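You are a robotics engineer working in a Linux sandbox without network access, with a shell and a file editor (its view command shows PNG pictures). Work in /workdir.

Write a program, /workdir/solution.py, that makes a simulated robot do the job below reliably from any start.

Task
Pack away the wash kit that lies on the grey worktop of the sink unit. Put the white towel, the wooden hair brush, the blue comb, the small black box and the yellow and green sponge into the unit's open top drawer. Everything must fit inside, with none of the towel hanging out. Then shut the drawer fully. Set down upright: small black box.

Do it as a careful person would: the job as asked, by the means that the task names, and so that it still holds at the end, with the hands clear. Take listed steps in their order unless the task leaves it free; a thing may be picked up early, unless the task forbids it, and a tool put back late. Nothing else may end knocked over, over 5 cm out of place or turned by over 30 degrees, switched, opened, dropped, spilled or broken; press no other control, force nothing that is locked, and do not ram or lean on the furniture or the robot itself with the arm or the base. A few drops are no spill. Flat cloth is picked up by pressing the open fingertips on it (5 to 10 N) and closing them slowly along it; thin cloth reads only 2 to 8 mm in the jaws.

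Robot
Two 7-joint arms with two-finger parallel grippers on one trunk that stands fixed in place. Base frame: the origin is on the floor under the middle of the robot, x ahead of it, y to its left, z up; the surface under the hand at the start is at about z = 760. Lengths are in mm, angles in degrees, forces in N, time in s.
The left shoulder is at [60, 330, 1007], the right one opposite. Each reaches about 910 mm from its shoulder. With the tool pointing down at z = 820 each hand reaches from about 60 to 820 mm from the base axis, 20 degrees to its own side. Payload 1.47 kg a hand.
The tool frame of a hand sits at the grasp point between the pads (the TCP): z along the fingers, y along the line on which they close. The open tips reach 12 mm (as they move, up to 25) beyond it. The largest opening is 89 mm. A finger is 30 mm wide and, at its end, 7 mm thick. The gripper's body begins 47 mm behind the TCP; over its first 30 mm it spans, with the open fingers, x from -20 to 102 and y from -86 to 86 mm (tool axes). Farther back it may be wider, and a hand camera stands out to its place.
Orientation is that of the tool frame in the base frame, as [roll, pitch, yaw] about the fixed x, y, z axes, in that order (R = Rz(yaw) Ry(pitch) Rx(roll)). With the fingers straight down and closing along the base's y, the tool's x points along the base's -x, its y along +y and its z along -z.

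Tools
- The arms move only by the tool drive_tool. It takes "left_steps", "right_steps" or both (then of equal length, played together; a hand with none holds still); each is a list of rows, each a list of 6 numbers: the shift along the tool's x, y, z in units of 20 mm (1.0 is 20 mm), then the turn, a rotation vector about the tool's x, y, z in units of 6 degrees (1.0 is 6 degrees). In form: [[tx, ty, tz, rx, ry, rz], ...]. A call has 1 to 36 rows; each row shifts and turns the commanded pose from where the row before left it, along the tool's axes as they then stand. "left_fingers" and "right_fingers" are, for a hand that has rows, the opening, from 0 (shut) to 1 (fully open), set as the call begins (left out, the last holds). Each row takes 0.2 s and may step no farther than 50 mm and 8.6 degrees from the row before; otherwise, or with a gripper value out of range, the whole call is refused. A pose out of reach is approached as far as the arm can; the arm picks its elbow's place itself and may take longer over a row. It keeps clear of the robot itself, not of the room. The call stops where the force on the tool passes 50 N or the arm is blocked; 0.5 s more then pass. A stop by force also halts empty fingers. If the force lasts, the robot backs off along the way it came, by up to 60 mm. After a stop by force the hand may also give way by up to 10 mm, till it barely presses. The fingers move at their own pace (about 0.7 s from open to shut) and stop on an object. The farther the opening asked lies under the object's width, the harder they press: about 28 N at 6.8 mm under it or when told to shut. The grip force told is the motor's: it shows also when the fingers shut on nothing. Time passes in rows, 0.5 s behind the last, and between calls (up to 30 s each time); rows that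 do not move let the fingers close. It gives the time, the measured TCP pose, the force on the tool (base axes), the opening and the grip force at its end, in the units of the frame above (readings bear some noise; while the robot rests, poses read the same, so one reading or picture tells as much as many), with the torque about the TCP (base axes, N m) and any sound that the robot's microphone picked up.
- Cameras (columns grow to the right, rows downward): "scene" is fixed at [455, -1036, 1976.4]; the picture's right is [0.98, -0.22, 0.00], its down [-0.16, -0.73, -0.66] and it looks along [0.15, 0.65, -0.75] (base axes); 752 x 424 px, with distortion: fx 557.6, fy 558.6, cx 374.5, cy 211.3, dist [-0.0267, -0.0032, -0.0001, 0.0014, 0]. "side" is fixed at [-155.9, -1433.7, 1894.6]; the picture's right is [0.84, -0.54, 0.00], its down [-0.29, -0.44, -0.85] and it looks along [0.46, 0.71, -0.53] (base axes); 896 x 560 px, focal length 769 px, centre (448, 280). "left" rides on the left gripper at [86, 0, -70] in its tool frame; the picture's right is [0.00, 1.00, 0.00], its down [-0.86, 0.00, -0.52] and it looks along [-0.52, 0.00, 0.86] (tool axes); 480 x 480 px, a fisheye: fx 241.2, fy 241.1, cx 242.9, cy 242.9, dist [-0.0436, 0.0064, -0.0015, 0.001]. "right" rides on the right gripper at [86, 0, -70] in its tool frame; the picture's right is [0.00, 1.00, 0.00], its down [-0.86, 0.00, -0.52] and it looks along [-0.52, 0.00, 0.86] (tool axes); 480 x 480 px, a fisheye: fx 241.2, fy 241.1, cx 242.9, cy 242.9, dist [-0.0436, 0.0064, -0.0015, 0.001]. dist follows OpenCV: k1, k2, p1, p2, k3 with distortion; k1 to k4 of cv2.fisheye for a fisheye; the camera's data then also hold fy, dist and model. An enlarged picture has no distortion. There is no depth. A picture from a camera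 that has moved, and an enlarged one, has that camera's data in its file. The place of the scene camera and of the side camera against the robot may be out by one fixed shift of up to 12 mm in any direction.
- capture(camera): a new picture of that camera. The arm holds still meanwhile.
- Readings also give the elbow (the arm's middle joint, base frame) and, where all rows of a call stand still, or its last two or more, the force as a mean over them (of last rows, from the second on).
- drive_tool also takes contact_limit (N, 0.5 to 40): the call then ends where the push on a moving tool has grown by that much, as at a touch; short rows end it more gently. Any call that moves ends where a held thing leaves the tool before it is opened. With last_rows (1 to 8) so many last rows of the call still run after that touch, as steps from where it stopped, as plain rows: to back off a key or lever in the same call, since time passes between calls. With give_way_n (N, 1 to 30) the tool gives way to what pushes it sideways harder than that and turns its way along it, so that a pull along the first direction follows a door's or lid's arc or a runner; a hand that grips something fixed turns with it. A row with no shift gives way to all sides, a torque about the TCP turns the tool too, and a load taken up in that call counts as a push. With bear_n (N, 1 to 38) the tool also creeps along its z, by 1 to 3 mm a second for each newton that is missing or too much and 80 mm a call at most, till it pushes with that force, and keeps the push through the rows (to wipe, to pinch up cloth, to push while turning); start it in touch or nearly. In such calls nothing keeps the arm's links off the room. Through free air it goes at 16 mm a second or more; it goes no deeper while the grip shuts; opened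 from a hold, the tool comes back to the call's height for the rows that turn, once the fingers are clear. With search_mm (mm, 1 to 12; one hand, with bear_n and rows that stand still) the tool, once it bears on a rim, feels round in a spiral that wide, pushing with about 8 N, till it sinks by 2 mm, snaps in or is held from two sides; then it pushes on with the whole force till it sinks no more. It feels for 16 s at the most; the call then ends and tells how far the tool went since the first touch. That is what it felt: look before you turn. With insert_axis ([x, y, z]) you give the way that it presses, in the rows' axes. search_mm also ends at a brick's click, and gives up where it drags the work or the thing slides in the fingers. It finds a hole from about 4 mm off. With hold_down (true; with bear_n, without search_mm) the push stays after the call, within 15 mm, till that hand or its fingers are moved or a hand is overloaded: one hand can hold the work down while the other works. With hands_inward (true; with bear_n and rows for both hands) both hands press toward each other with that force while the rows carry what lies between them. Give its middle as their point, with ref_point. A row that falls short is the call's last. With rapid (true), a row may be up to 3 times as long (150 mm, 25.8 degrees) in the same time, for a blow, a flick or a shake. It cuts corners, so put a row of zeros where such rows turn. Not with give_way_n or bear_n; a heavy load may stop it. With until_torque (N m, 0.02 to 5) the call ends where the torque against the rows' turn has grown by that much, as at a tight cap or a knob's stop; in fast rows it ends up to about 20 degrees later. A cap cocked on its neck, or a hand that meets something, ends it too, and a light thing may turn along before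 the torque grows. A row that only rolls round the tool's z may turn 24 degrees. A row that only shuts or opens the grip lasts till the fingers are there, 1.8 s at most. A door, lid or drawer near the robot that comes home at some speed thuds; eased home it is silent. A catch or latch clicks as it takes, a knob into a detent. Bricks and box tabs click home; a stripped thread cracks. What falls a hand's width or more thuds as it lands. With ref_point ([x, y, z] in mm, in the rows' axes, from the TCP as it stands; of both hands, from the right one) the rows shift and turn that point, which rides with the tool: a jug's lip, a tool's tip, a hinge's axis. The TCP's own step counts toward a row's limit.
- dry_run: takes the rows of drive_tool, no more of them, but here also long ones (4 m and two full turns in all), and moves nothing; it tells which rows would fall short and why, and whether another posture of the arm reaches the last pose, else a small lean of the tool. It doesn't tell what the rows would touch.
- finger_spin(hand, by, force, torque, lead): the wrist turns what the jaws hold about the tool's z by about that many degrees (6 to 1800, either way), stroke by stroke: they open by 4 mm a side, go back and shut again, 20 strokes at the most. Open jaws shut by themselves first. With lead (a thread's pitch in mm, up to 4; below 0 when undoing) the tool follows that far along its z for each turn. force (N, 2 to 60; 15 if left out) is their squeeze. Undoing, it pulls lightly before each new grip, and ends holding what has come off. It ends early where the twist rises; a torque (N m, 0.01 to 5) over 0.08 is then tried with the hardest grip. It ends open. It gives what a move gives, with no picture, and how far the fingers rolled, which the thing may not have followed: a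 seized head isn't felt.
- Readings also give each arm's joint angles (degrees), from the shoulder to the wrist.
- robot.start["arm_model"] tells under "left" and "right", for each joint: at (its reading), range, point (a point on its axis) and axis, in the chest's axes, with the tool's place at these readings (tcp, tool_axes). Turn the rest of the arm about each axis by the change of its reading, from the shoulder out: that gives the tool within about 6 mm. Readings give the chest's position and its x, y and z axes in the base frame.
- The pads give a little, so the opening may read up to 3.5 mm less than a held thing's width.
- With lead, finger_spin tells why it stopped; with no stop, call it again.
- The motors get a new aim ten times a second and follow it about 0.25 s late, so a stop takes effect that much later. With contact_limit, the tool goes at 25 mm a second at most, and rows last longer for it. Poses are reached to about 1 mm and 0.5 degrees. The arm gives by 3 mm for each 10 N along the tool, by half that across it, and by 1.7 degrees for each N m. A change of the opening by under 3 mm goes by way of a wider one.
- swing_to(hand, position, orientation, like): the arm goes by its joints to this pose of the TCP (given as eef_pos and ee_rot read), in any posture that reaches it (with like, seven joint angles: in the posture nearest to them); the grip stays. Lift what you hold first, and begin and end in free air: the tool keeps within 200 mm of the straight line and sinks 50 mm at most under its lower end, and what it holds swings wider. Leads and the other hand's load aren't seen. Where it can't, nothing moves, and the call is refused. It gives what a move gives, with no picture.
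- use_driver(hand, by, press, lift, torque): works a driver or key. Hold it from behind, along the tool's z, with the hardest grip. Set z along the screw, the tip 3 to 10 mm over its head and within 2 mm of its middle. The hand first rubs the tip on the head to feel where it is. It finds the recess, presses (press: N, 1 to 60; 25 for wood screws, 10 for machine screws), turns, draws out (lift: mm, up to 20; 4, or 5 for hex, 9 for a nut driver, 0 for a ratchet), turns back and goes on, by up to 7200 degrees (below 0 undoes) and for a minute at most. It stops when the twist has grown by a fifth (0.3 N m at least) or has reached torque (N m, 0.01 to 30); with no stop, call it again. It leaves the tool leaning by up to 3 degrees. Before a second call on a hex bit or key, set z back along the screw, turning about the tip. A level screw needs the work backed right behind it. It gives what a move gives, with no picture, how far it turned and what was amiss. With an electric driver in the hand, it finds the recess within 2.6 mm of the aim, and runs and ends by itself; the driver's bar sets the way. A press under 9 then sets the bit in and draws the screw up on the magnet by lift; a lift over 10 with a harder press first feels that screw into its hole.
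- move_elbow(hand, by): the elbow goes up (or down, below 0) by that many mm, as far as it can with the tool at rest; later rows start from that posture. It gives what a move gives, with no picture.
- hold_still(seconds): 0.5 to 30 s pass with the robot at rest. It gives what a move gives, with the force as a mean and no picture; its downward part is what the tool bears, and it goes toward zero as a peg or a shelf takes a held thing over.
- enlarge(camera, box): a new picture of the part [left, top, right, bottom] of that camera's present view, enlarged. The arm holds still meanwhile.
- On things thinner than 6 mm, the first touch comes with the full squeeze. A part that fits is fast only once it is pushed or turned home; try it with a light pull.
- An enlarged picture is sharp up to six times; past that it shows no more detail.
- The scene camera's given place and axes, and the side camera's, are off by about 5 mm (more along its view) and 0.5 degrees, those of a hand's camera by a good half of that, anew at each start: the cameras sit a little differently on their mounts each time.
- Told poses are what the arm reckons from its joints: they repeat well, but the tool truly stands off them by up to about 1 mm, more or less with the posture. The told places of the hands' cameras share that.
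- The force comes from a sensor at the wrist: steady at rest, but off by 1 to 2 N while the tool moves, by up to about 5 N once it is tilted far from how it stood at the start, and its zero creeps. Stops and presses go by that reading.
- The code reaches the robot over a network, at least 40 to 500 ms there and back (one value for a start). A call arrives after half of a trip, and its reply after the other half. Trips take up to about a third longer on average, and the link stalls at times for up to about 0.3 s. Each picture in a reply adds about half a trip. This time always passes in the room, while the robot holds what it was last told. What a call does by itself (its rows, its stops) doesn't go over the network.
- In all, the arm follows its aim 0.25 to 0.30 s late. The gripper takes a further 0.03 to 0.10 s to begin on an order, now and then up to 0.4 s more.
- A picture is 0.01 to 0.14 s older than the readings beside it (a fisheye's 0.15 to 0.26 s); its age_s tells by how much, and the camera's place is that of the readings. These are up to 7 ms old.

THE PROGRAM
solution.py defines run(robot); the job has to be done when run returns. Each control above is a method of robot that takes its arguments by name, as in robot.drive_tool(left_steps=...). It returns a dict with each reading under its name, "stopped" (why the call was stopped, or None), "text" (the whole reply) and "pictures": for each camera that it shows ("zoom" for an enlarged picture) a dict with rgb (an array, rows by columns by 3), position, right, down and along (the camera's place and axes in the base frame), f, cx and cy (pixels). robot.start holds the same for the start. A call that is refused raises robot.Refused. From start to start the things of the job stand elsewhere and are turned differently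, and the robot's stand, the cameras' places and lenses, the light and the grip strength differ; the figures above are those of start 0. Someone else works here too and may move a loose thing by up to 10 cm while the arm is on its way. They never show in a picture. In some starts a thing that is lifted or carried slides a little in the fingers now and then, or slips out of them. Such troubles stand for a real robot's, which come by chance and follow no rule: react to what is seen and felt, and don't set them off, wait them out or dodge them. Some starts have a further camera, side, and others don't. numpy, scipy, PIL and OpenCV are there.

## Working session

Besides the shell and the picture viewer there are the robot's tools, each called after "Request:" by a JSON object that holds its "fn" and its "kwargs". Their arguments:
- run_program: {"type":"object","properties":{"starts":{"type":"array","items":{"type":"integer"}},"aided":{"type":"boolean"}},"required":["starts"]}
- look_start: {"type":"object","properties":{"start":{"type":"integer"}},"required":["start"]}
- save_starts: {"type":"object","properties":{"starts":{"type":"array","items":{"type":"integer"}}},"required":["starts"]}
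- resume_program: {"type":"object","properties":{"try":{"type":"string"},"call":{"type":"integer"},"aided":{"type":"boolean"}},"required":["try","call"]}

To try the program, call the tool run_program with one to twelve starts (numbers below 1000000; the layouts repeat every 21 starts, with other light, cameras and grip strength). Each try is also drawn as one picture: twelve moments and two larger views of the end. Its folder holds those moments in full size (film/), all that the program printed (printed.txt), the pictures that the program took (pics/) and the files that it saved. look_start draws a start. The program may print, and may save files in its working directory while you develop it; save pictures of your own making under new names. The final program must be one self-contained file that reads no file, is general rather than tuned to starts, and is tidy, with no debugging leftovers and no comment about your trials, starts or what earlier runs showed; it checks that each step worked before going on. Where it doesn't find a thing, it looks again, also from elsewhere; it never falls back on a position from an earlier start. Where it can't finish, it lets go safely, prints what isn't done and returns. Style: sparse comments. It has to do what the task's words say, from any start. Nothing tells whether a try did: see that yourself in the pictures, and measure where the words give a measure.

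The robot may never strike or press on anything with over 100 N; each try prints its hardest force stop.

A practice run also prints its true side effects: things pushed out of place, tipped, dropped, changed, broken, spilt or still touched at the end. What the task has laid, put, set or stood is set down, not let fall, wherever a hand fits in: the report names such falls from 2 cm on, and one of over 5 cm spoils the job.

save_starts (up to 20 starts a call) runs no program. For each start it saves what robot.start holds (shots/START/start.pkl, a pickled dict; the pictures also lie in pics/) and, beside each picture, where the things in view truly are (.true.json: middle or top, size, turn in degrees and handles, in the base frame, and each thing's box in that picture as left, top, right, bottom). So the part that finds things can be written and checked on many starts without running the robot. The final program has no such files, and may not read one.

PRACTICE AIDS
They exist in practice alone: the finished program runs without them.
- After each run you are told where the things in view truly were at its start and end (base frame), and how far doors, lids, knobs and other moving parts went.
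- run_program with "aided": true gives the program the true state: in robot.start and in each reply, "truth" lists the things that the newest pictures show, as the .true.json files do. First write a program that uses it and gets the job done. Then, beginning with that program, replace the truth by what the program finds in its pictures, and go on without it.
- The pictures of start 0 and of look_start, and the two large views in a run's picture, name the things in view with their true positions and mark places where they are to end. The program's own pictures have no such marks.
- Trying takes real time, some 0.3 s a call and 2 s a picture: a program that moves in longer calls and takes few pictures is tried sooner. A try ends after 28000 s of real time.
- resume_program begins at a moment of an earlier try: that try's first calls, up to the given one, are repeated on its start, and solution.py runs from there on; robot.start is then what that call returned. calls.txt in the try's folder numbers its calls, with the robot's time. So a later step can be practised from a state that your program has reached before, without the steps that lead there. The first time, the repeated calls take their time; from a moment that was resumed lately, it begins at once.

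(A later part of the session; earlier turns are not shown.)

Request:
{"fn": "run_program", "kwargs": {"starts": [4,5,6,8,11,12,13,17,19], "aided": true}}

```text
start 4: the program crashed; ended at 98 s after 47 calls; force stops 0; side effects: none; picture: runs/012_start4/film.png
truly, at the start (base frame, mm): white neck towel middle [898.0, 196.0, 913.0], its own corners [[708.0, 151.0, 920.0], [826.0, 22.0, 913.0], [1072.0, 246.0, 920.0], [954.0, 374.0, 913.0]], 100% lying open; top wash unit drawer inside top [581.0, 43.0, 760.0], turned -45.0 degrees; wooden hair brush middle [807.0, 402.0, 928.0], turned -72.0 degrees; comb middle [615.0, 144.0, 912.0], turned -35.0 degrees; sponge middle [569.0, 366.0, 926.0]; small black box middle [644.0, 496.0, 930.0], turned -162.0 degrees; top wash unit drawer middle [535.0, -2.0, 780.0], slid to 350.0 (shut 0.0, open 475.0)
truly, at the end (base frame, mm): white neck towel middle [634.0, 83.0, 780.0], its own corners [[516.0, 90.0, 762.0], [608.0, -14.0, 762.0], [687.0, 98.0, 762.0], [590.0, 63.0, 762.0]], 30% lying open; top wash unit drawer inside top [581.0, 43.0, 760.0], turned -45.0 degrees; wooden hair brush middle [807.0, 402.0, 928.0], turned -72.0 degrees; comb middle [615.0, 144.0, 912.0], turned -35.0 degrees; sponge middle [569.0, 366.0, 926.0]; small black box middle [644.0, 496.0, 930.0], turned -162.0 degrees; top wash unit drawer middle [535.0, -2.0, 780.0], slid to 350.0 (shut 0.0, open 475.0)
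truly, parts that move: top wash unit drawer slides from 0 (shut) to 475 (open) mm: 350 at the start, 350 to 350 on the way, 350 at the end; second wash unit drawer slides from 0 (shut) to 475 (open) mm: 0 at the start, 0 to 0 on the way, 0 at the end; third wash unit drawer slides from 0 (shut) to 475 (open) mm: 0 at the start, 0 to 0 on the way, 0 at the end
Traceback (most recent call last):
  File "solution.py", line 1569, in run
    job.work()
    ~~~~~~~~^^
  File "solution.py", line 1556, in work
    if name not in self.packed and (self.pack_towel() if name == "towel" else self.pack(name)):
                                                                              ~~~~~~~~~^^^^^^
  File "solution.py", line 1495, in pack
    move = self.plan.move_for(thing, not fetched)
  File "solution.py", line 1141, in move_for
    if len(spots[base]) and self.carry(move, thing, spots[base], base, limit, flip):
                            ~~~~~~~~~~^^^^^^^^^^^^^^^^^^^^^^^^^^^^^^^^^^^^^^^^^^^^^
  File "solution.py", line 1099, in carry
    for path in self.carry_paths(move, thing, poses[k], base, flip):
                ~~~~~~~~~~~~~~~~^^^^^^^^^^^^^^^^^^^^^^^^^^^^^^^^^^^
  File "solution.py", line 1112, in carry_paths
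    heights = [FLOOR + 52] * (thing.in_drawer and base == FLOOR) + [TOP + 30] * (not flip) + [TOP + 65]
              ~~~~~~~~~~~~~^~~~~~~~~~~~~~~~~~~~~~~~~~~~~~~~~~~~~
TypeError: can't multiply sequence by non-int of type 'numpy.bool'

start 5: the program ran to its end; ended at 89 s after 36 calls; force stops 0; side effects: none; picture: runs/012_start5/film.png
truly, at the start (base frame, mm): white neck towel middle [898.0, 196.0, 913.0], its own corners [[708.0, 151.0, 920.0], [826.0, 22.0, 913.0], [1072.0, 246.0, 920.0], [954.0, 374.0, 913.0]], 100% lying open; top wash unit drawer inside top [581.0, 43.0, 760.0], turned -45.0 degrees; wooden hair brush middle [727.0, 25.0, 928.0], turned 139.0 degrees; comb middle [733.0, 324.0, 912.0], turned 173.0 degrees; sponge middle [475.0, 380.0, 927.0]; small black box middle [638.0, 219.0, 930.0], turned -112.0 degrees; top wash unit drawer middle [535.0, -2.0, 780.0], slid to 350.0 (shut 0.0, open 475.0)
truly, at the end (base frame, mm): white neck towel middle [558.0, 18.0, 781.0], its own corners [[441.0, -23.0, 767.0], [554.0, -24.0, 775.0], [610.0, 37.0, 762.0], [528.0, -3.0, 762.0]], 28% lying open; top wash unit drawer inside top [581.0, 43.0, 760.0], turned -45.0 degrees; wooden hair brush middle [727.0, 25.0, 928.0], turned 139.0 degrees; comb middle [733.0, 324.0, 912.0], turned 173.0 degrees; sponge middle [475.0, 380.0, 927.0]; small black box middle [638.0, 219.0, 930.0], turned -112.0 degrees; top wash unit drawer middle [535.0, -2.0, 780.0], slid to 350.0 (shut 0.0, open 475.0)
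truly, parts that move: top wash unit drawer slides from 0 (shut) to 475 (open) mm: 350 at the start, 350 to 350 on the way, 350 at the end; second wash unit drawer slides from 0 (shut) to 475 (open) mm: 0 at the start, 0 to 0 on the way, 0 at the end
Stopped: the towel is out of reach
Not done: the towel is not packed; the hair brush is not packed; the comb is not packed; the black box is not packed; the sponge is not packed; the drawer is not shut

start 6: the program crashed; ended at 93 s after 47 calls; force stops 0; side effects: none; picture: runs/012_start6/film.png
truly, at the start (base frame, mm): white neck towel middle [898.0, 196.0, 913.0], its own corners [[708.0, 151.0, 920.0], [826.0, 22.0, 913.0], [1072.0, 246.0, 920.0], [954.0, 374.0, 913.0]], 100% lying open; top wash unit drawer inside top [581.0, 43.0, 760.0], turned -45.0 degrees; wooden hair brush middle [708.0, 77.0, 928.0], turned -34.0 degrees; comb middle [594.0, 314.0, 912.0], turned -179.0 degrees; sponge middle [498.0, 406.0, 926.0]; small black box middle [807.0, 446.0, 930.0], turned 67.0 degrees; top wash unit drawer middle [535.0, -2.0, 780.0], slid to 350.0 (shut 0.0, open 475.0)
truly, at the end (base frame, mm): white neck towel middle [646.0, 68.0, 781.0], its own corners [[522.0, 71.0, 762.0], [627.0, 12.0, 762.0], [698.0, 72.0, 762.0], [611.0, 42.0, 762.0]], 27% lying open; top wash unit drawer inside top [581.0, 43.0, 760.0], turned -45.0 degrees; wooden hair brush middle [708.0, 77.0, 928.0], turned -34.0 degrees; comb middle [594.0, 314.0, 912.0], turned -179.0 degrees; sponge middle [498.0, 406.0, 926.0]; small black box middle [807.0, 446.0, 930.0], turned 67.0 degrees; top wash unit drawer middle [535.0, -2.0, 780.0], slid to 350.0 (shut 0.0, open 475.0)
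truly, parts that move: top wash unit drawer slides from 0 (shut) to 475 (open) mm: 350 at the start, 350 to 350 on the way, 350 at the end; second wash unit drawer slides from 0 (shut) to 475 (open) mm: 0 at the start, 0 to 0 on the way, 0 at the end; third wash unit drawer slides from 0 (shut) to 475 (open) mm: 0 at the start, 0 to 0 on the way, 0 at the end
Traceback (most recent call last):
  File "solution.py", line 1569, in run
    job.work()
    ~~~~~~~~^^
  File "solution.py", line 1556, in work
    if name not in self.packed and (self.pack_towel() if name == "towel" else self.pack(name)):
                                                                              ~~~~~~~~~^^^^^^
  File "solution.py", line 1495, in pack
    move = self.plan.move_for(thing, not fetched)
  File "solution.py", line 1141, in move_for
    if len(spots[base]) and self.carry(move, thing, spots[base], base, limit, flip):
                            ~~~~~~~~~~^^^^^^^^^^^^^^^^^^^^^^^^^^^^^^^^^^^^^^^^^^^^^
  File "solution.py", line 1099, in carry
    for path in self.carry_paths(move, thing, poses[k], base, flip):
                ~~~~~~~~~~~~~~~~^^^^^^^^^^^^^^^^^^^^^^^^^^^^^^^^^^^
  File "solution.py", line 1112, in carry_paths
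    heights = [FLOOR + 52] * (thing.in_drawer and base == FLOOR) + [TOP + 30] * (not flip) + [TOP + 65]
              ~~~~~~~~~~~~~^~~~~~~~~~~~~~~~~~~~~~~~~~~~~~~~~~~~~
TypeError: can't multiply sequence by non-int of type 'numpy.bool'

start 8: the program crashed; ended at 143 s after 69 calls; force stops 0; side effects: none; picture: runs/012_start8/film.png
truly, at the start (base frame, mm): white neck towel middle [898.0, 196.0, 913.0], its own corners [[708.0, 151.0, 920.0], [826.0, 22.0, 913.0], [1072.0, 246.0, 920.0], [954.0, 374.0, 913.0]], 100% lying open; top wash unit drawer inside top [581.0, 43.0, 760.0], turned -45.0 degrees; wooden hair brush middle [711.0, 291.0, 928.0], turned -165.0 degrees; comb middle [581.0, 381.0, 912.0], turned 179.0 degrees; sponge middle [598.0, 175.0, 926.0]; small black box middle [791.0, 428.0, 930.0], turned 13.0 degrees; top wash unit drawer middle [535.0, -2.0, 780.0], slid to 350.0 (shut 0.0, open 475.0)
truly, at the end (base frame, mm): white neck towel middle [642.0, 95.0, 778.0], its own corners [[522.0, 47.0, 762.0], [632.0, -5.0, 762.0], [695.0, 124.0, 762.0], [577.0, 90.0, 762.0]], 34% lying open; top wash unit drawer inside top [581.0, 43.0, 760.0], turned -45.0 degrees; wooden hair brush middle [711.0, 291.0, 928.0], turned -165.0 degrees; comb middle [581.0, 381.0, 912.0], turned 179.0 degrees; sponge middle [598.0, 175.0, 926.0]; small black box middle [791.0, 428.0, 930.0], turned 13.0 degrees; top wash unit drawer middle [535.0, -2.0, 780.0], slid to 350.0 (shut 0.0, open 475.0)
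truly, parts that move: top wash unit drawer slides from 0 (shut) to 475 (open) mm: 350 at the start, 350 to 350 on the way, 350 at the end; second wash unit drawer slides from 0 (shut) to 475 (open) mm: 0 at the start, 0 to 0 on the way, 0 at the end; third wash unit drawer slides from 0 (shut) to 475 (open) mm: 0 at the start, 0 to 0 on the way, 0 at the end
Traceback (most recent call last):
  File "solution.py", line 1569, in run
    job.work()
    ~~~~~~~~^^
  File "solution.py", line 1556, in work
    if name not in self.packed and (self.pack_towel() if name == "towel" else self.pack(name)):
                                                                              ~~~~~~~~~^^^^^^
  File "solution.py", line 1495, in pack
    move = self.plan.move_for(thing, not fetched)
  File "solution.py", line 1141, in move_for
    if len(spots[base]) and self.carry(move, thing, spots[base], base, limit, flip):
                            ~~~~~~~~~~^^^^^^^^^^^^^^^^^^^^^^^^^^^^^^^^^^^^^^^^^^^^^
  File "solution.py", line 1099, in carry
    for path in self.carry_paths(move, thing, poses[k], base, flip):
                ~~~~~~~~~~~~~~~~^^^^^^^^^^^^^^^^^^^^^^^^^^^^^^^^^^^
  File "solution.py", line 1112, in carry_paths
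    heights = [FLOOR + 52] * (thing.in_drawer and base == FLOOR) + [TOP + 30] * (not flip) + [TOP + 65]
              ~~~~~~~~~~~~~^~~~~~~~~~~~~~~~~~~~~~~~~~~~~~~~~~~~~
TypeError: can't multiply sequence by non-int of type 'numpy.bool'

start 11: the program crashed; ended at 79 s after 36 calls; force stops 0; side effects: none; picture: runs/012_start11/film.png
truly, at the start (base frame, mm): white neck towel middle [898.0, 196.0, 913.0], its own corners [[708.0, 151.0, 920.0], [826.0, 22.0, 913.0], [1072.0, 246.0, 920.0], [954.0, 374.0, 913.0]], 100% lying open; top wash unit drawer inside top [581.0, 43.0, 760.0], turned -45.0 degrees; wooden hair brush middle [670.0, 203.0, 928.0], turned -115.0 degrees; comb middle [592.0, 284.0, 912.0], turned -150.0 degrees; sponge middle [460.0, 310.0, 926.0]; small black box middle [633.0, 456.0, 930.0], turned 89.0 degrees; top wash unit drawer middle [535.0, -2.0, 780.0], slid to 350.0 (shut 0.0, open 475.0)
truly, at the end (base frame, mm): white neck towel middle [562.0, 0.0, 780.0], its own corners [[449.0, -66.0, 789.0], [558.0, -42.0, 762.0], [601.0, 40.0, 762.0], [536.0, -31.0, 762.0]], 25% lying open; top wash unit drawer inside top [581.0, 43.0, 760.0], turned -45.0 degrees; wooden hair brush middle [670.0, 203.0, 928.0], turned -115.0 degrees; comb middle [592.0, 284.0, 912.0], turned -150.0 degrees; sponge middle [460.0, 310.0, 926.0]; small black box middle [633.0, 456.0, 930.0], turned 89.0 degrees; top wash unit drawer middle [535.0, -2.0, 780.0], slid to 350.0 (shut 0.0, open 475.0)
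truly, parts that move: top wash unit drawer slides from 0 (shut) to 475 (open) mm: 350 at the start, 350 to 350 on the way, 350 at the end; second wash unit drawer slides from 0 (shut) to 475 (open) mm: 0 at the start, 0 to 0 on the way, 0 at the end
Traceback (most recent call last):
  File "solution.py", line 1569, in run
    job.work()
    ~~~~~~~~^^
  File "solution.py", line 1556, in work
    if name not in self.packed and (self.pack_towel() if name == "towel" else self.pack(name)):
                                                                              ~~~~~~~~~^^^^^^
  File "solution.py", line 1495, in pack
    move = self.plan.move_for(thing, not fetched)
  File "solution.py", line 1141, in move_for
    if len(spots[base]) and self.carry(move, thing, spots[base], base, limit, flip):
                            ~~~~~~~~~~^^^^^^^^^^^^^^^^^^^^^^^^^^^^^^^^^^^^^^^^^^^^^
  File "solution.py", line 1099, in carry
    for path in self.carry_paths(move, thing, poses[k], base, flip):
                ~~~~~~~~~~~~~~~~^^^^^^^^^^^^^^^^^^^^^^^^^^^^^^^^^^^
  File "solution.py", line 1112, in carry_paths
    heights = [FLOOR + 52] * (thing.in_drawer and base == FLOOR) + [TOP + 30] * (not flip) + [TOP + 65]
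              ~~~~~~~~~~~~~^~~~~~~~~~~~~~~~~~~~~~~~~~~~~~~~~~~~~
TypeError: can't multiply sequence by non-int of type 'numpy.bool'

start 12: the program crashed; ended at 79 s after 36 calls; force stops 0; side effects: none; picture: runs/012_start12/film.png
truly, at the start (base frame, mm): white neck towel middle [874.0, -497.0, 913.0], its own corners [[707.0, -394.0, 920.0], [699.0, -569.0, 913.0], [1031.0, -585.0, 920.0], [1039.0, -411.0, 913.0]], 100% lying open; top wash unit drawer inside top [541.0, -380.0, 760.0], turned -90.0 degrees; wooden hair brush middle [644.0, -456.0, 928.0], turned 85.0 degrees; comb middle [719.0, -235.0, 912.0], turned -15.0 degrees; sponge middle [669.0, -125.0, 926.0]; small black box middle [883.0, -330.0, 930.0], turned 169.0 degrees; top wash unit drawer middle [476.0, -380.0, 780.0], slid to 350.0 (shut 0.0, open 475.0)
truly, at the end (base frame, mm): white neck towel middle [482.0, -391.0, 780.0], its own corners [[432.0, -310.0, 762.0], [430.0, -417.0, 767.0], [535.0, -473.0, 771.0], [475.0, -323.0, 762.0]], 37% lying open; top wash unit drawer inside top [541.0, -380.0, 760.0], turned -90.0 degrees; wooden hair brush middle [644.0, -456.0, 928.0], turned 85.0 degrees; comb middle [719.0, -235.0, 912.0], turned -15.0 degrees; sponge middle [669.0, -125.0, 926.0]; small black box middle [883.0, -330.0, 930.0], turned 169.0 degrees; top wash unit drawer middle [476.0, -380.0, 780.0], slid to 350.0 (shut 0.0, open 475.0)
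truly, parts that move: top wash unit drawer slides from 0 (shut) to 475 (open) mm: 350 at the start, 350 to 350 on the way, 350 at the end; second wash unit drawer slides from 0 (shut) to 475 (open) mm: 0 at the start, 0 to 0 on the way, 0 at the end
Traceback (most recent call last):
  File "solution.py", line 1569, in run
    job.work()
    ~~~~~~~~^^
  File "solution.py", line 1556, in work
    if name not in self.packed and (self.pack_towel() if name == "towel" else self.pack(name)):
                                                                              ~~~~~~~~~^^^^^^
  File "solution.py", line 1495, in pack
    move = self.plan.move_for(thing, not fetched)
  File "solution.py", line 1141, in move_for
    if len(spots[base]) and self.carry(move, thing, spots[base], base, limit, flip):
                            ~~~~~~~~~~^^^^^^^^^^^^^^^^^^^^^^^^^^^^^^^^^^^^^^^^^^^^^
  File "solution.py", line 1099, in carry
    for path in self.carry_paths(move, thing, poses[k], base, flip):
                ~~~~~~~~~~~~~~~~^^^^^^^^^^^^^^^^^^^^^^^^^^^^^^^^^^^
  File "solution.py", line 1112, in carry_paths
    heights = [FLOOR + 52] * (thing.in_drawer and base == FLOOR) + [TOP + 30] * (not flip) + [TOP + 65]
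              ~~~~~~~~~~~~~^~~~~~~~~~~~~~~~~~~~~~~~~~~~~~~~~~~~~
TypeError: can't multiply sequence by non-int of type 'numpy.bool'

start 13: the program crashed; ended at 128 s after 69 calls; force stops 0; side effects: none; picture: runs/012_start13/film.png
truly, at the start (base frame, mm): white neck towel middle [924.0, -497.0, 913.0], its own corners [[757.0, -394.0, 920.0], [749.0, -569.0, 913.0], [1081.0, -585.0, 920.0], [1089.0, -411.0, 913.0]], 100% lying open; top wash unit drawer inside top [591.0, -380.0, 760.0], turned -90.0 degrees; wooden hair brush middle [688.0, -347.0, 928.0], turned 88.0 degrees; comb middle [819.0, -198.0, 912.0], turned -9.0 degrees; sponge middle [730.0, -71.0, 926.0]; small black box middle [872.0, -366.0, 930.0], turned -140.0 degrees; top wash unit drawer middle [526.0, -380.0, 780.0], slid to 350.0 (shut 0.0, open 475.0)
truly, at the end (base frame, mm): white neck towel middle [625.0, -369.0, 782.0], its own corners [[545.0, -324.0, 763.0], [561.0, -405.0, 773.0], [671.0, -444.0, 769.0], [594.0, -306.0, 763.0]], 27% lying open; top wash unit drawer inside top [591.0, -380.0, 760.0], turned -90.0 degrees; wooden hair brush middle [688.0, -347.0, 928.0], turned 88.0 degrees; comb middle [819.0, -198.0, 912.0], turned -9.0 degrees; sponge middle [730.0, -71.0, 926.0]; small black box middle [872.0, -366.0, 930.0], turned -140.0 degrees; top wash unit drawer middle [526.0, -380.0, 780.0], slid to 350.0 (shut 0.0, open 475.0)
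truly, parts that move: top wash unit drawer slides from 0 (shut) to 475 (open) mm: 350 at the start, 350 to 350 on the way, 350 at the end; second wash unit drawer slides from 0 (shut) to 475 (open) mm: 0 at the start, 0 to 0 on the way, 0 at the end; third wash unit drawer slides from 0 (shut) to 475 (open) mm: 0 at the start, 0 to 0 on the way, 0 at the end
Traceback (most recent call last):
  File "solution.py", line 1569, in run
    job.work()
    ~~~~~~~~^^
  File "solution.py", line 1556, in work
    if name not in self.packed and (self.pack_towel() if name == "towel" else self.pack(name)):
                                                                              ~~~~~~~~~^^^^^^
  File "solution.py", line 1495, in pack
    move = self.plan.move_for(thing, not fetched)
  File "solution.py", line 1141, in move_for
    if len(spots[base]) and self.carry(move, thing, spots[base], base, limit, flip):
                            ~~~~~~~~~~^^^^^^^^^^^^^^^^^^^^^^^^^^^^^^^^^^^^^^^^^^^^^
  File "solution.py", line 1099, in carry
    for path in self.carry_paths(move, thing, poses[k], base, flip):
                ~~~~~~~~~~~~~~~~^^^^^^^^^^^^^^^^^^^^^^^^^^^^^^^^^^^
  File "solution.py", line 1112, in carry_paths
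    heights = [FLOOR + 52] * (thing.in_drawer and base == FLOOR) + [TOP + 30] * (not flip) + [TOP + 65]
              ~~~~~~~~~~~~~^~~~~~~~~~~~~~~~~~~~~~~~~~~~~~~~~~~~~
TypeError: can't multiply sequence by non-int of type 'numpy.bool'

start 17: the program ran to its end; ended at 162 s after 82 calls; force stops 0; side effects: none; picture: runs/012_start17/film.png
truly, at the start (base frame, mm): white neck towel middle [898.0, 196.0, 913.0], its own corners [[708.0, 151.0, 920.0], [826.0, 22.0, 913.0], [1072.0, 246.0, 920.0], [954.0, 374.0, 913.0]], 100% lying open; top wash unit drawer inside top [581.0, 43.0, 760.0], turned -45.0 degrees; wooden hair brush middle [732.0, 262.0, 928.0], turned 53.0 degrees; comb middle [591.0, 294.0, 912.0], turned -138.0 degrees; sponge middle [549.0, 441.0, 926.0]; small black box middle [783.0, 440.0, 930.0], turned 78.0 degrees; top wash unit drawer middle [535.0, -2.0, 780.0], slid to 350.0 (shut 0.0, open 475.0)
truly, at the end (base frame, mm): white neck towel middle [572.0, 28.0, 782.0], its own corners [[542.0, -41.0, 773.0], [637.0, 16.0, 765.0], [572.0, -11.0, 774.0], [550.0, 18.0, 779.0]], 25% lying open; top wash unit drawer inside top [580.0, 43.0, 760.0], turned -45.0 degrees; wooden hair brush middle [732.0, 262.0, 928.0], turned 53.0 degrees; comb middle [591.0, 294.0, 912.0], turned -138.0 degrees; sponge middle [549.0, 441.0, 926.0]; small black box middle [783.0, 440.0, 930.0], turned 78.0 degrees; top wash unit drawer middle [535.0, -2.0, 780.0], slid to 350.2 (shut 0.0, open 475.0)
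truly, parts that move: top wash unit drawer slides from 0 (shut) to 475 (open) mm: 350 at the start, 350 to 350.2 on the way, 350.2 at the end; second wash unit drawer slides from 0 (shut) to 475 (open) mm: 0 at the start, 0 to 0 on the way, 0 at the end; third wash unit drawer slides from 0 (shut) to 475 (open) mm: 0 at the start, 0 to 0 on the way, 0 at the end
Stopped: the towel is out of reach
Not done: the towel is not packed; the hair brush is not packed; the comb is not packed; the black box is not packed; the sponge is not packed; the drawer is not shut

start 19: the program crashed; ended at 128 s after 69 calls; force stops 0; side effects: none; picture: runs/012_start19/film.png
truly, at the start (base frame, mm): white neck towel middle [924.0, -496.0, 913.0], its own corners [[757.0, -394.0, 920.0], [749.0, -569.0, 913.0], [1082.0, -584.0, 920.0], [1089.0, -410.0, 913.0]], 100% lying open; top wash unit drawer inside top [591.0, -380.0, 760.0], turned -90.0 degrees; wooden hair brush middle [775.0, -330.0, 928.0], turned -180.0 degrees; comb middle [713.0, -240.0, 912.0], turned -180.0 degrees; sponge middle [702.0, -113.0, 926.0]; small black box middle [827.0, -94.0, 930.0], turned -10.0 degrees; top wash unit drawer middle [527.0, -380.0, 780.0], slid to 350.0 (shut 0.0, open 475.0)
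truly, at the end (base frame, mm): white neck towel middle [618.0, -388.0, 782.0], its own corners [[554.0, -345.0, 770.0], [560.0, -420.0, 770.0], [621.0, -462.0, 762.0], [609.0, -311.0, 762.0]], 25% lying open; top wash unit drawer inside top [592.0, -380.0, 760.0], turned -90.0 degrees; wooden hair brush middle [775.0, -330.0, 928.0], turned -180.0 degrees; comb middle [713.0, -240.0, 912.0], turned -180.0 degrees; sponge middle [702.0, -113.0, 926.0]; small black box middle [827.0, -94.0, 930.0], turned -10.0 degrees; top wash unit drawer middle [527.0, -380.0, 780.0], slid to 349.4 (shut 0.0, open 475.0)
truly, parts that move: top wash unit drawer slides from 0 (shut) to 475 (open) mm: 350 at the start, 349.4 to 350 on the way, 349.4 at the end; second wash unit drawer slides from 0 (shut) to 475 (open) mm: 0 at the start, 0 to 0 on the way, 0 at the end; third wash unit drawer slides from 0 (shut) to 475 (open) mm: 0 at the start, 0 to 0 on the way, 0 at the end
Traceback (most recent call last):
  File "solution.py", line 1569, in run
    job.work()
    ~~~~~~~~^^
  File "solution.py", line 1556, in work
    if name not in self.packed and (self.pack_towel() if name == "towel" else self.pack(name)):
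                                                                              ~~~~~~~~~^^^^^^
  File "solution.py", line 1495, in pack
    move = self.plan.move_for(thing, not fetched)
  File "solution.py", line 1141, in move_for
    if len(spots[base]) and self.carry(move, thing, spots[base], base, limit, flip):
                            ~~~~~~~~~~^^^^^^^^^^^^^^^^^^^^^^^^^^^^^^^^^^^^^^^^^^^^^
  File "solution.py", line 1099, in carry
    for path in self.carry_paths(move, thing, poses[k], base, flip):
                ~~~~~~~~~~~~~~~~^^^^^^^^^^^^^^^^^^^^^^^^^^^^^^^^^^^
  File "solution.py", line 1112, in carry_paths
    heights = [FLOOR + 52] * (thing.in_drawer and base == FLOOR) + [TOP + 30] * (not flip) + [TOP + 65]
              ~~~~~~~~~~~~~^~~~~~~~~~~~~~~~~~~~~~~~~~~~~~~~~~~~~
TypeError: can't multiply sequence by non-int of type 'numpy.bool'
```

```bash
cd /workdir && wc -l src/*.py && cat src/70_job.py
```

```text
   72 src/10_models.py
  105 src/20_camera.py
  138 src/30_unit.py
  294 src/40_things.py
   70 src/45_cloth.py
  185 src/50_arms.py
  359 src/60_plan.py
  351 src/70_job.py
 1574 total


NAMES = {"towel": "the towel", "brush": "the hair brush", "comb": "the comb", "box": "the black box", "sponge": "the sponge"}
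DRAWER_ZOOM = [110, 110, 370, 370]


class Job:
    def __init__(self, robot):
        self.arms = Arms(robot)
        self.plan = Planner(self.arms)
        self.hand, self.packed, self.fallen, self.shut = None, set(), set(), False
        self.towel, self.empty_drawer = np.zeros((0, 2)), None

    def reach(self, hand, pose, width=OPEN):
        """Bring the empty hand to the pose, with the other one out of the way."""
        if self.hand not in (None, hand):
            self.park(self.hand)
        self.hand = hand
        if np.abs(self.arms.aim[hand] - pose).max() < 0.5 and abs(self.arms.width(hand) - width) < 3:
            return True
        route = self.plan.route(hand, pose, max(width, self.arms.width(hand)))
        log("reach", hand, pose, route and len(route))  #dbg
        if route:
            self.arms.go(hand, route, width=width)
        return bool(route)

    def park(self, hand):
        route = self.plan.route(hand, self.plan.park(hand), OPEN)
        log("park", hand, route and len(route))  #dbg
        if not route:
            raise Trouble(f"no way to draw back the {hand} arm")
        self.arms.go(hand, route)

    def look_from(self, target, distance, turn=0.0, zoom=None):
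        for hand in self.plan.hands:
            for pose in itertools.islice(self.plan.viewpoints(hand, np.array(target, float), distance, turn), 4):
                if self.reach(hand, pose):
                    return self.arms.picture(hand, zoom)
        raise Trouble("no place to look from")

    def scene(self, view):
        return Colours(view.placed(self.arms.unit), self.arms.unit)

    def note(self, scene):
        """Update what is known of the things from this picture; gives those that it shows."""
        things, seen = self.plan.things, {}
        for name in SIZES:
            thing, old = scene.find(name, things), things.get(name)
            if thing and thing.error < 4.8:
                seen[name] = thing
                if not old or thing.error < old.error + 0.5 or np.linalg.norm(thing.place - old.place) > 6 * thing.error:
                    things[name] = thing
        log_seen(self, seen)  #dbg
        return seen

    def find_unit(self):
        robot = self.arms.robot
        views = [View(picture, name if name in SHOULDER else None) for name, picture in robot.start["pictures"].items()]
        for _ in range(3):
            fits = [fit_unit([view for view in views if view.hand], guess) for guess in unit_guesses(views)]
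            unit, agree, share = max(fits, key=lambda fit: fit[1])
            log("unit", [unit.x, unit.y, unit.yaw, unit.pull], agree, share * 100)  #dbg
            if share > 0.55 and agree > 80:
                self.arms.set_unit(unit)
                return views
            for hand, way in (("left", -1), ("right", 1)):
                self.arms.drive(hand, [[0, 0, 0, 0, 0, way]] * 8 + [[0] * 6] * 2)
                views.append(self.arms.picture(hand))
        raise Trouble("the sink unit was not found")

    def survey(self):
        views = self.find_unit()
        self.plan.jug = find_jug([self.scene(view) for view in views])[0]
        self.park(self.plan.hands[1])
        views.append(self.look_from(self.drawer_middle(), 390))
        self.empty_drawer = self.arms.picture(self.hand, DRAWER_ZOOM)
        views += [self.look_from((220, 200, TOP), 380, 25), self.look_from((280, -60, TOP), 380, -25)]
        unit, agree, share = fit_unit([view for view in views if view.hand], self.arms.unit, (8, 5, 4))
        log("unit", [unit.x, unit.y, unit.yaw, unit.pull], agree, share * 100, unit.mounts[self.hand] * 10)  #dbg
        self.arms.set_unit(unit)
        scenes = [self.scene(view) for view in views]
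        self.plan.jug = find_jug(scenes)[0]
        log("jug", self.plan.jug, find_jug(scenes)[1] * 1000, [find_jug([s])[0] for s in scenes[-2:]])  #dbg
        for scene in scenes[-3:]:
            self.note(scene)
        self.towel = towel_on_worktop(scenes[-1])

    def drawer_middle(self):
        return (INNER_FRONT - self.arms.unit.pull) / 2, 0, FLOOR + 20

    def search(self, name):
        """Look for a thing from one place after another."""
        spots = [((180, 120, TOP), 360, 0), (self.drawer_middle(), 330, 0), ((300, 220, TOP), 280, -25), ((280, -60, TOP), 300, 25),
                 ((90, 250, TOP), 260, 25), ((90, -60, TOP), 260, -25), (self.drawer_middle(), 300, 45)]
        for spot in spots:
            if name in self.note(self.scene(self.look_from(*spot))):
                return self.plan.things[name]
        return None

    def close_look(self, hand, thing):
        """The thing as the hand's camera sees it from where it is, or None."""
        self.plan.things[thing.name] = thing
        view = self.arms.picture(hand)
        seen = self.note(self.scene(view)).get(thing.name)
        if thing.name == "box":
            middle = (seen or thing).world(np.array([0, 0, 20]))
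            col, row = view.placed(self.arms.unit).project(middle).clip(80, np.array(view.size) - 81).astype(int).tolist()
            seen = self.note(self.scene(self.arms.picture(hand, [col - 80, row - 80, col + 80, row + 80]))).get("box", seen)
        self.plan.things[thing.name] = seen
        if not seen:
            del self.plan.things[thing.name]
        return seen

    def lower(self, hand, pose, beyond, limit):
        """Go straight down to the pose and a little beyond, until something is touched; gives the height over the pose."""
        stopped = None
        if self.arms.aim[hand][2] > pose[2] + 14:
            stopped = self.arms.move(hand, [raised(pose, 12)], step=5, contact_limit=limit)
        if not stopped:
            stopped = self.arms.move(hand, [raised(pose, -beyond)], step=2.5, contact_limit=limit)
        log("lower", self.arms.aim[hand][2] - pose[2], self.arms.force(hand), self.arms.width(hand), (stopped or "")[:70])  #dbg
        return self.arms.aim[hand][2] - pose[2], bool(stopped)

    def back_off(self, hand, move):
        self.arms.fingers(hand, move.opening)
        self.arms.go(hand, [move.hover])

    def approach(self, move):
        """Bring the open fingers down round the thing; false if they meet something on the way."""
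        hand, near = move.hand, move.grasp + (move.hover - move.grasp) * 0.14
        self.arms.go(hand, [move.hover], width=move.opening)
        if self.arms.move(hand, [near], step=5, contact_limit=4):
            log("approach stopped", self.arms.aim[hand] - move.grasp, self.arms.force(hand))  #dbg
            return False
        return True

    def pinch(self, move):
        hand = move.hand
        if not self.approach(move) and self.arms.aim[hand][2] > move.grasp[2] + 70:
            return False
        self.lower(hand, np.r_[self.arms.aim[hand][:2], move.grasp[2:]], 10, 3)
        self.arms.fingers(hand, move.opening, 3, bear_n=7)
        for width in (49, 36, 22, 9, 0):
            self.arms.fingers(hand, width, 2, bear_n=7)
        self.arms.fingers(hand, 0, 2)
        log("pinched", self.arms.measured(hand), self.arms.width(hand) * 10, self.arms.force(hand))  #dbg
        return 1.2 < self.arms.width(hand) < 24

    def carry_towel(self, move):
        hand = move.hand
        self.arms.aim[hand] = self.arms.measured(hand)
        stopped = self.arms.move(hand, move.path[:3], step=22)
        if not stopped and self.arms.width(hand) > 1.2:
            self.arms.fingers(hand, None, 4)
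            stopped = self.arms.move(hand, move.path[3:], step=18)
        log("towel carried", self.arms.measured(hand), self.arms.width(hand) * 10, self.arms.force(hand), stopped)  #dbg
        self.arms.fingers(hand, 44)
        if self.arms.aim[hand][2] < TOP:
            self.arms.go(hand, [move.path[3], raised(move.path[3], 70)], step=25)

    def move_towel(self, points, base):
        hand = self.plan.hands[0]
        for move in itertools.islice(self.plan.pinches(hand, points, base), 6):
            if self.reach(hand, move.hover, move.opening):
                break
        else:
            raise Trouble("the towel is out of reach")
        log("pinch", move.grasp, move.path[1])  #dbg
        if base == TOP:
            seen = towel_on_worktop(self.scene(self.arms.picture(hand)), strict=0)
            pads = in_space(move.grasp, np.array([[-8, y * move.opening / 2, 20] for y in (-1, 1)]))[0, :, :2]
            if not len(seen) or min(cv2.pointPolygonTest(cv2.convexHull(np.float32(seen)), tuple(pad), True) for pad in pads) < -6:
                log("towel not under the hand", len(seen) * 9 / 1000)  #dbg
                return
        if self.pinch(move):
            self.carry_towel(move)
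        else:
            self.back_off(hand, move)

    def look_into_drawer(self):
        """The drawer from above, and whether anything lies over its rim."""
        scene = self.scene(self.look_from(self.drawer_middle(), 390, zoom=DRAWER_ZOOM))
        self.plan.heap, over = towel_in_drawer(scene, self.scene(self.empty_drawer))
        log("heap", len(self.plan.heap) * 9 / 1000, len(self.plan.heap) and [self.plan.heap.min(0), self.plan.heap.max(0)], len(over))  #dbg
        return scene, len(over) > 0

    def tuck_towel(self):
        """One stroke that pushes the towel to the drawer's rear, to leave bare floor for the rest; false if none is due."""
        hand, ahead = self.hand, self.plan.heap[self.plan.heap[:, 0] < -68]
        if len(ahead) < 30:
            return False
        way = self.plan.tuck(hand, (ahead[:, 0].min() - 15, np.average(ahead[:, 1], weights=-60 - ahead[:, 0])), 56)
        if not way or way[1][-1, 0] - way[1][0, 0] < 35 or not self.reach(hand, way[0], 56):
            return False
        _, steps, back = way
        self.arms.go(hand, [raised(steps[0], 70)])
        if self.lower(hand, steps[0], 0, 4)[0] < 10:
            stopped = self.arms.move(hand, steps[[2, 4, 6]], step=10)
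            log("tucked", self.arms.measured(hand), self.arms.force(hand), stopped)  #dbg
            self.arms.go(hand, [back])
        self.arms.go(hand, [raised(self.arms.aim[hand], 120)])
        return True

    def pack_towel(self):
        for attempt in range(7):
            if len(self.towel):
                self.move_towel(self.towel, TOP)
            middle = self.towel.mean(0) if len(self.towel) else (200, 100 * (-1) ** attempt)
            self.towel = towel_on_worktop(self.scene(self.look_from((*np.multiply(middle, 0.8), TOP), 400)))
            log("towel left", len(self.towel) * 9 / 1000)  #dbg
            if len(self.towel):
                continue
            over_rim = self.look_into_drawer()[1]
            if len(self.plan.heap) and over_rim:
                self.move_towel(self.plan.heap, FLOOR)
            elif len(self.plan.heap):
                for _ in range(3):
                    if not self.tuck_towel():
                        break
                    self.look_into_drawer()
                return True
        return False

    def grip(self, move, thing):
        """Close on the thing; false if it isn't there or isn't held as planned."""
        hand, arms = move.hand, self.arms
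        if not self.approach(move):
            return False
        if thing.name == "comb":
            arms.go(hand, [raised(move.grasp, 4)])
            height, touched = self.lower(hand, raised(move.grasp, -3), 6, 3)
            if not touched or height > 3:
                return False
            arms.go(hand, [raised(arms.aim[hand], tip_drop(move.width, move.grasp[4]) - tip_drop(move.opening, move.grasp[4]))])
        elif arms.move(hand, [move.grasp], step=4, contact_limit=4):
            return False
        if not self.scene(arms.picture(hand)).confirms(thing):
            log("not confirmed")  #dbg
            return False
        arms.fingers(hand, move.width - 22 if thing.name == "sponge" else 0)
        log("grip", thing.name, arms.measured(hand) - move.grasp, arms.width(hand), arms.reading[hand + "_gripper_force"], arms.force(hand))  #dbg
        return self.holds(move, thing)

    def holds(self, move, thing):
        width, force = self.arms.width(move.hand), self.arms.reading[move.hand + "_gripper_force"]
        return force > 2 and (thing.name == "sponge" or -7 < width - move.width < 14)

    def set_down(self, move, thing):
        """Carry the thing to its goal and let go once it rests there; false if it was lost or found no rest."""
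        hand, arms, goal = move.hand, self.arms, move.path[-1]
        stopped = arms.move(hand, move.path[:1], step=12) or arms.move(hand, move.path[1:-1], step=25)
        log("carried", arms.measured(hand), arms.width(hand), arms.reading[hand + "_gripper_force"], arms.force(hand), stopped)  #dbg
        log_held(self, move, thing)  #dbg
        height = np.inf
        if self.holds(move, thing):
            for limit in (5, 12):
                height, touched = self.lower(hand, goal, 8, limit)
                if height < 12:
                    break
        held = self.holds(move, thing)
        arms.fingers(hand, min(move.width + RELEASE, OPEN))
        arms.go(hand, [self.plan.withdrawn(hand, arms.aim[hand], arms.width(hand))], step=20)
        return held and height < 20

    def pack(self, name):
        """Bring the thing into the drawer; one that has slipped is picked up again and set down, where the hand fits in."""
        things, fetched = self.plan.things, False
        for _ in range(9):
            thing = things.get(name) or self.search(name)
            if not thing:
                return False
            move = self.plan.move_for(thing, not fetched)
            if not move or not self.reach(move.hand, move.hover, move.opening):
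                log("no move", name)  #dbg
                break
            seen = self.close_look(move.hand, thing)
            if not seen:
                continue
            if seen.stowed and name not in self.fallen:
                return True
            move = self.plan.move_for(seen, not fetched)
            if not move or np.linalg.norm(seen.place - thing.place) > 30 or not self.reach(move.hand, move.hover, move.opening):
                continue
            log("move", name, move.grasp, move.opening, move.path[-1], len(move.path))  #dbg
            if not self.grip(move, seen):
                self.back_off(move.hand, move)
                continue
            rested = self.set_down(move, seen)
            (self.fallen.discard if rested else self.fallen.add)(name)
            seen = self.close_look(move.hand, move.goal)
            if seen and seen.stowed and rested:
                return True
            fetched |= rested
        return name in things and things[name].stowed

    def push_drawer(self):
        """One stroke on the drawer's front; true once it has met its stop."""
        arms, unit = self.arms, self.arms.unit
        options = ((hand, pose, stroke) for hand in self.plan.hands for pose, stroke in self.plan.pushes(hand)[:12])
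        for hand, pose, stroke in options:
            before, end = pose - [30, 0, 0, 0, 0, 0], pose + [stroke, 0, 0, 0, 0, 0]
            route = self.plan.route(hand, before, OPEN / 2)
            if route and arms.feasible(hand, route + [end]) and self.reach(hand, before, 0):
                break
        else:
            raise Trouble("no way to push the drawer")
        log("push", hand, pose, stroke, arms.reading[hand + "_joint angles"])  #dbg
        home = pose[0] + unit.pull
        stopped = arms.move(hand, [np.r_[min(end[0], home - 15), end[1:]]], step=5, contact_limit=28)
        log("pushed", arms.measured(hand), arms.force(hand), stopped)  #dbg
        if not stopped and end[0] > home:
            stopped = arms.move(hand, [end + [6, 0, 0, 0, 0, 0]], step=2, contact_limit=14)
        unit.pull = float(np.clip(home - arms.measured(hand)[0], 0, unit.pull))
        log("pushed", unit.pull * 10, arms.force(hand), arms.reading["text"][-300:])  #dbg
        arms.go(hand, [np.r_[max(before[0], arms.aim[hand][0] - 110), before[1:]]], step=20)
        return bool(stopped) and unit.pull < 6

    def inspect(self):
        """Keep as packed only what shows in the drawer as it should be."""
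        scene, over_rim = self.look_into_drawer()
        seen = self.note(scene)
        if over_rim:
            self.packed.discard("towel")
        for name in [name for name in SIZES if name in self.packed]:
            thing = seen.get(name) or self.search(name)
            if not thing or not thing.stowed:
                self.packed.discard(name)

    def work(self):
        self.survey()
        for _ in range(3):
            for name in NAMES:
                if name not in self.packed and (self.pack_towel() if name == "towel" else self.pack(name)):
                    self.packed.add(name)
            self.inspect()
            if len(self.packed) == len(NAMES):
                self.plan.things.clear()
                self.shut = any(self.push_drawer() for _ in range(4))
                return


def run(robot):
    job = Job(robot)
    log_start(job)  #dbg
    try:
        job.work()
    except (Trouble, robot.Refused) as trouble:
        print("Stopped:", trouble)
    missing = [f"{words} is not packed" for name, words in NAMES.items() if name not in job.packed]
    missing += [] if job.shut else ["the drawer is not shut"]
    print("Not done: " + "; ".join(missing) if missing else "The wash kit is packed and the drawer is shut.")
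```

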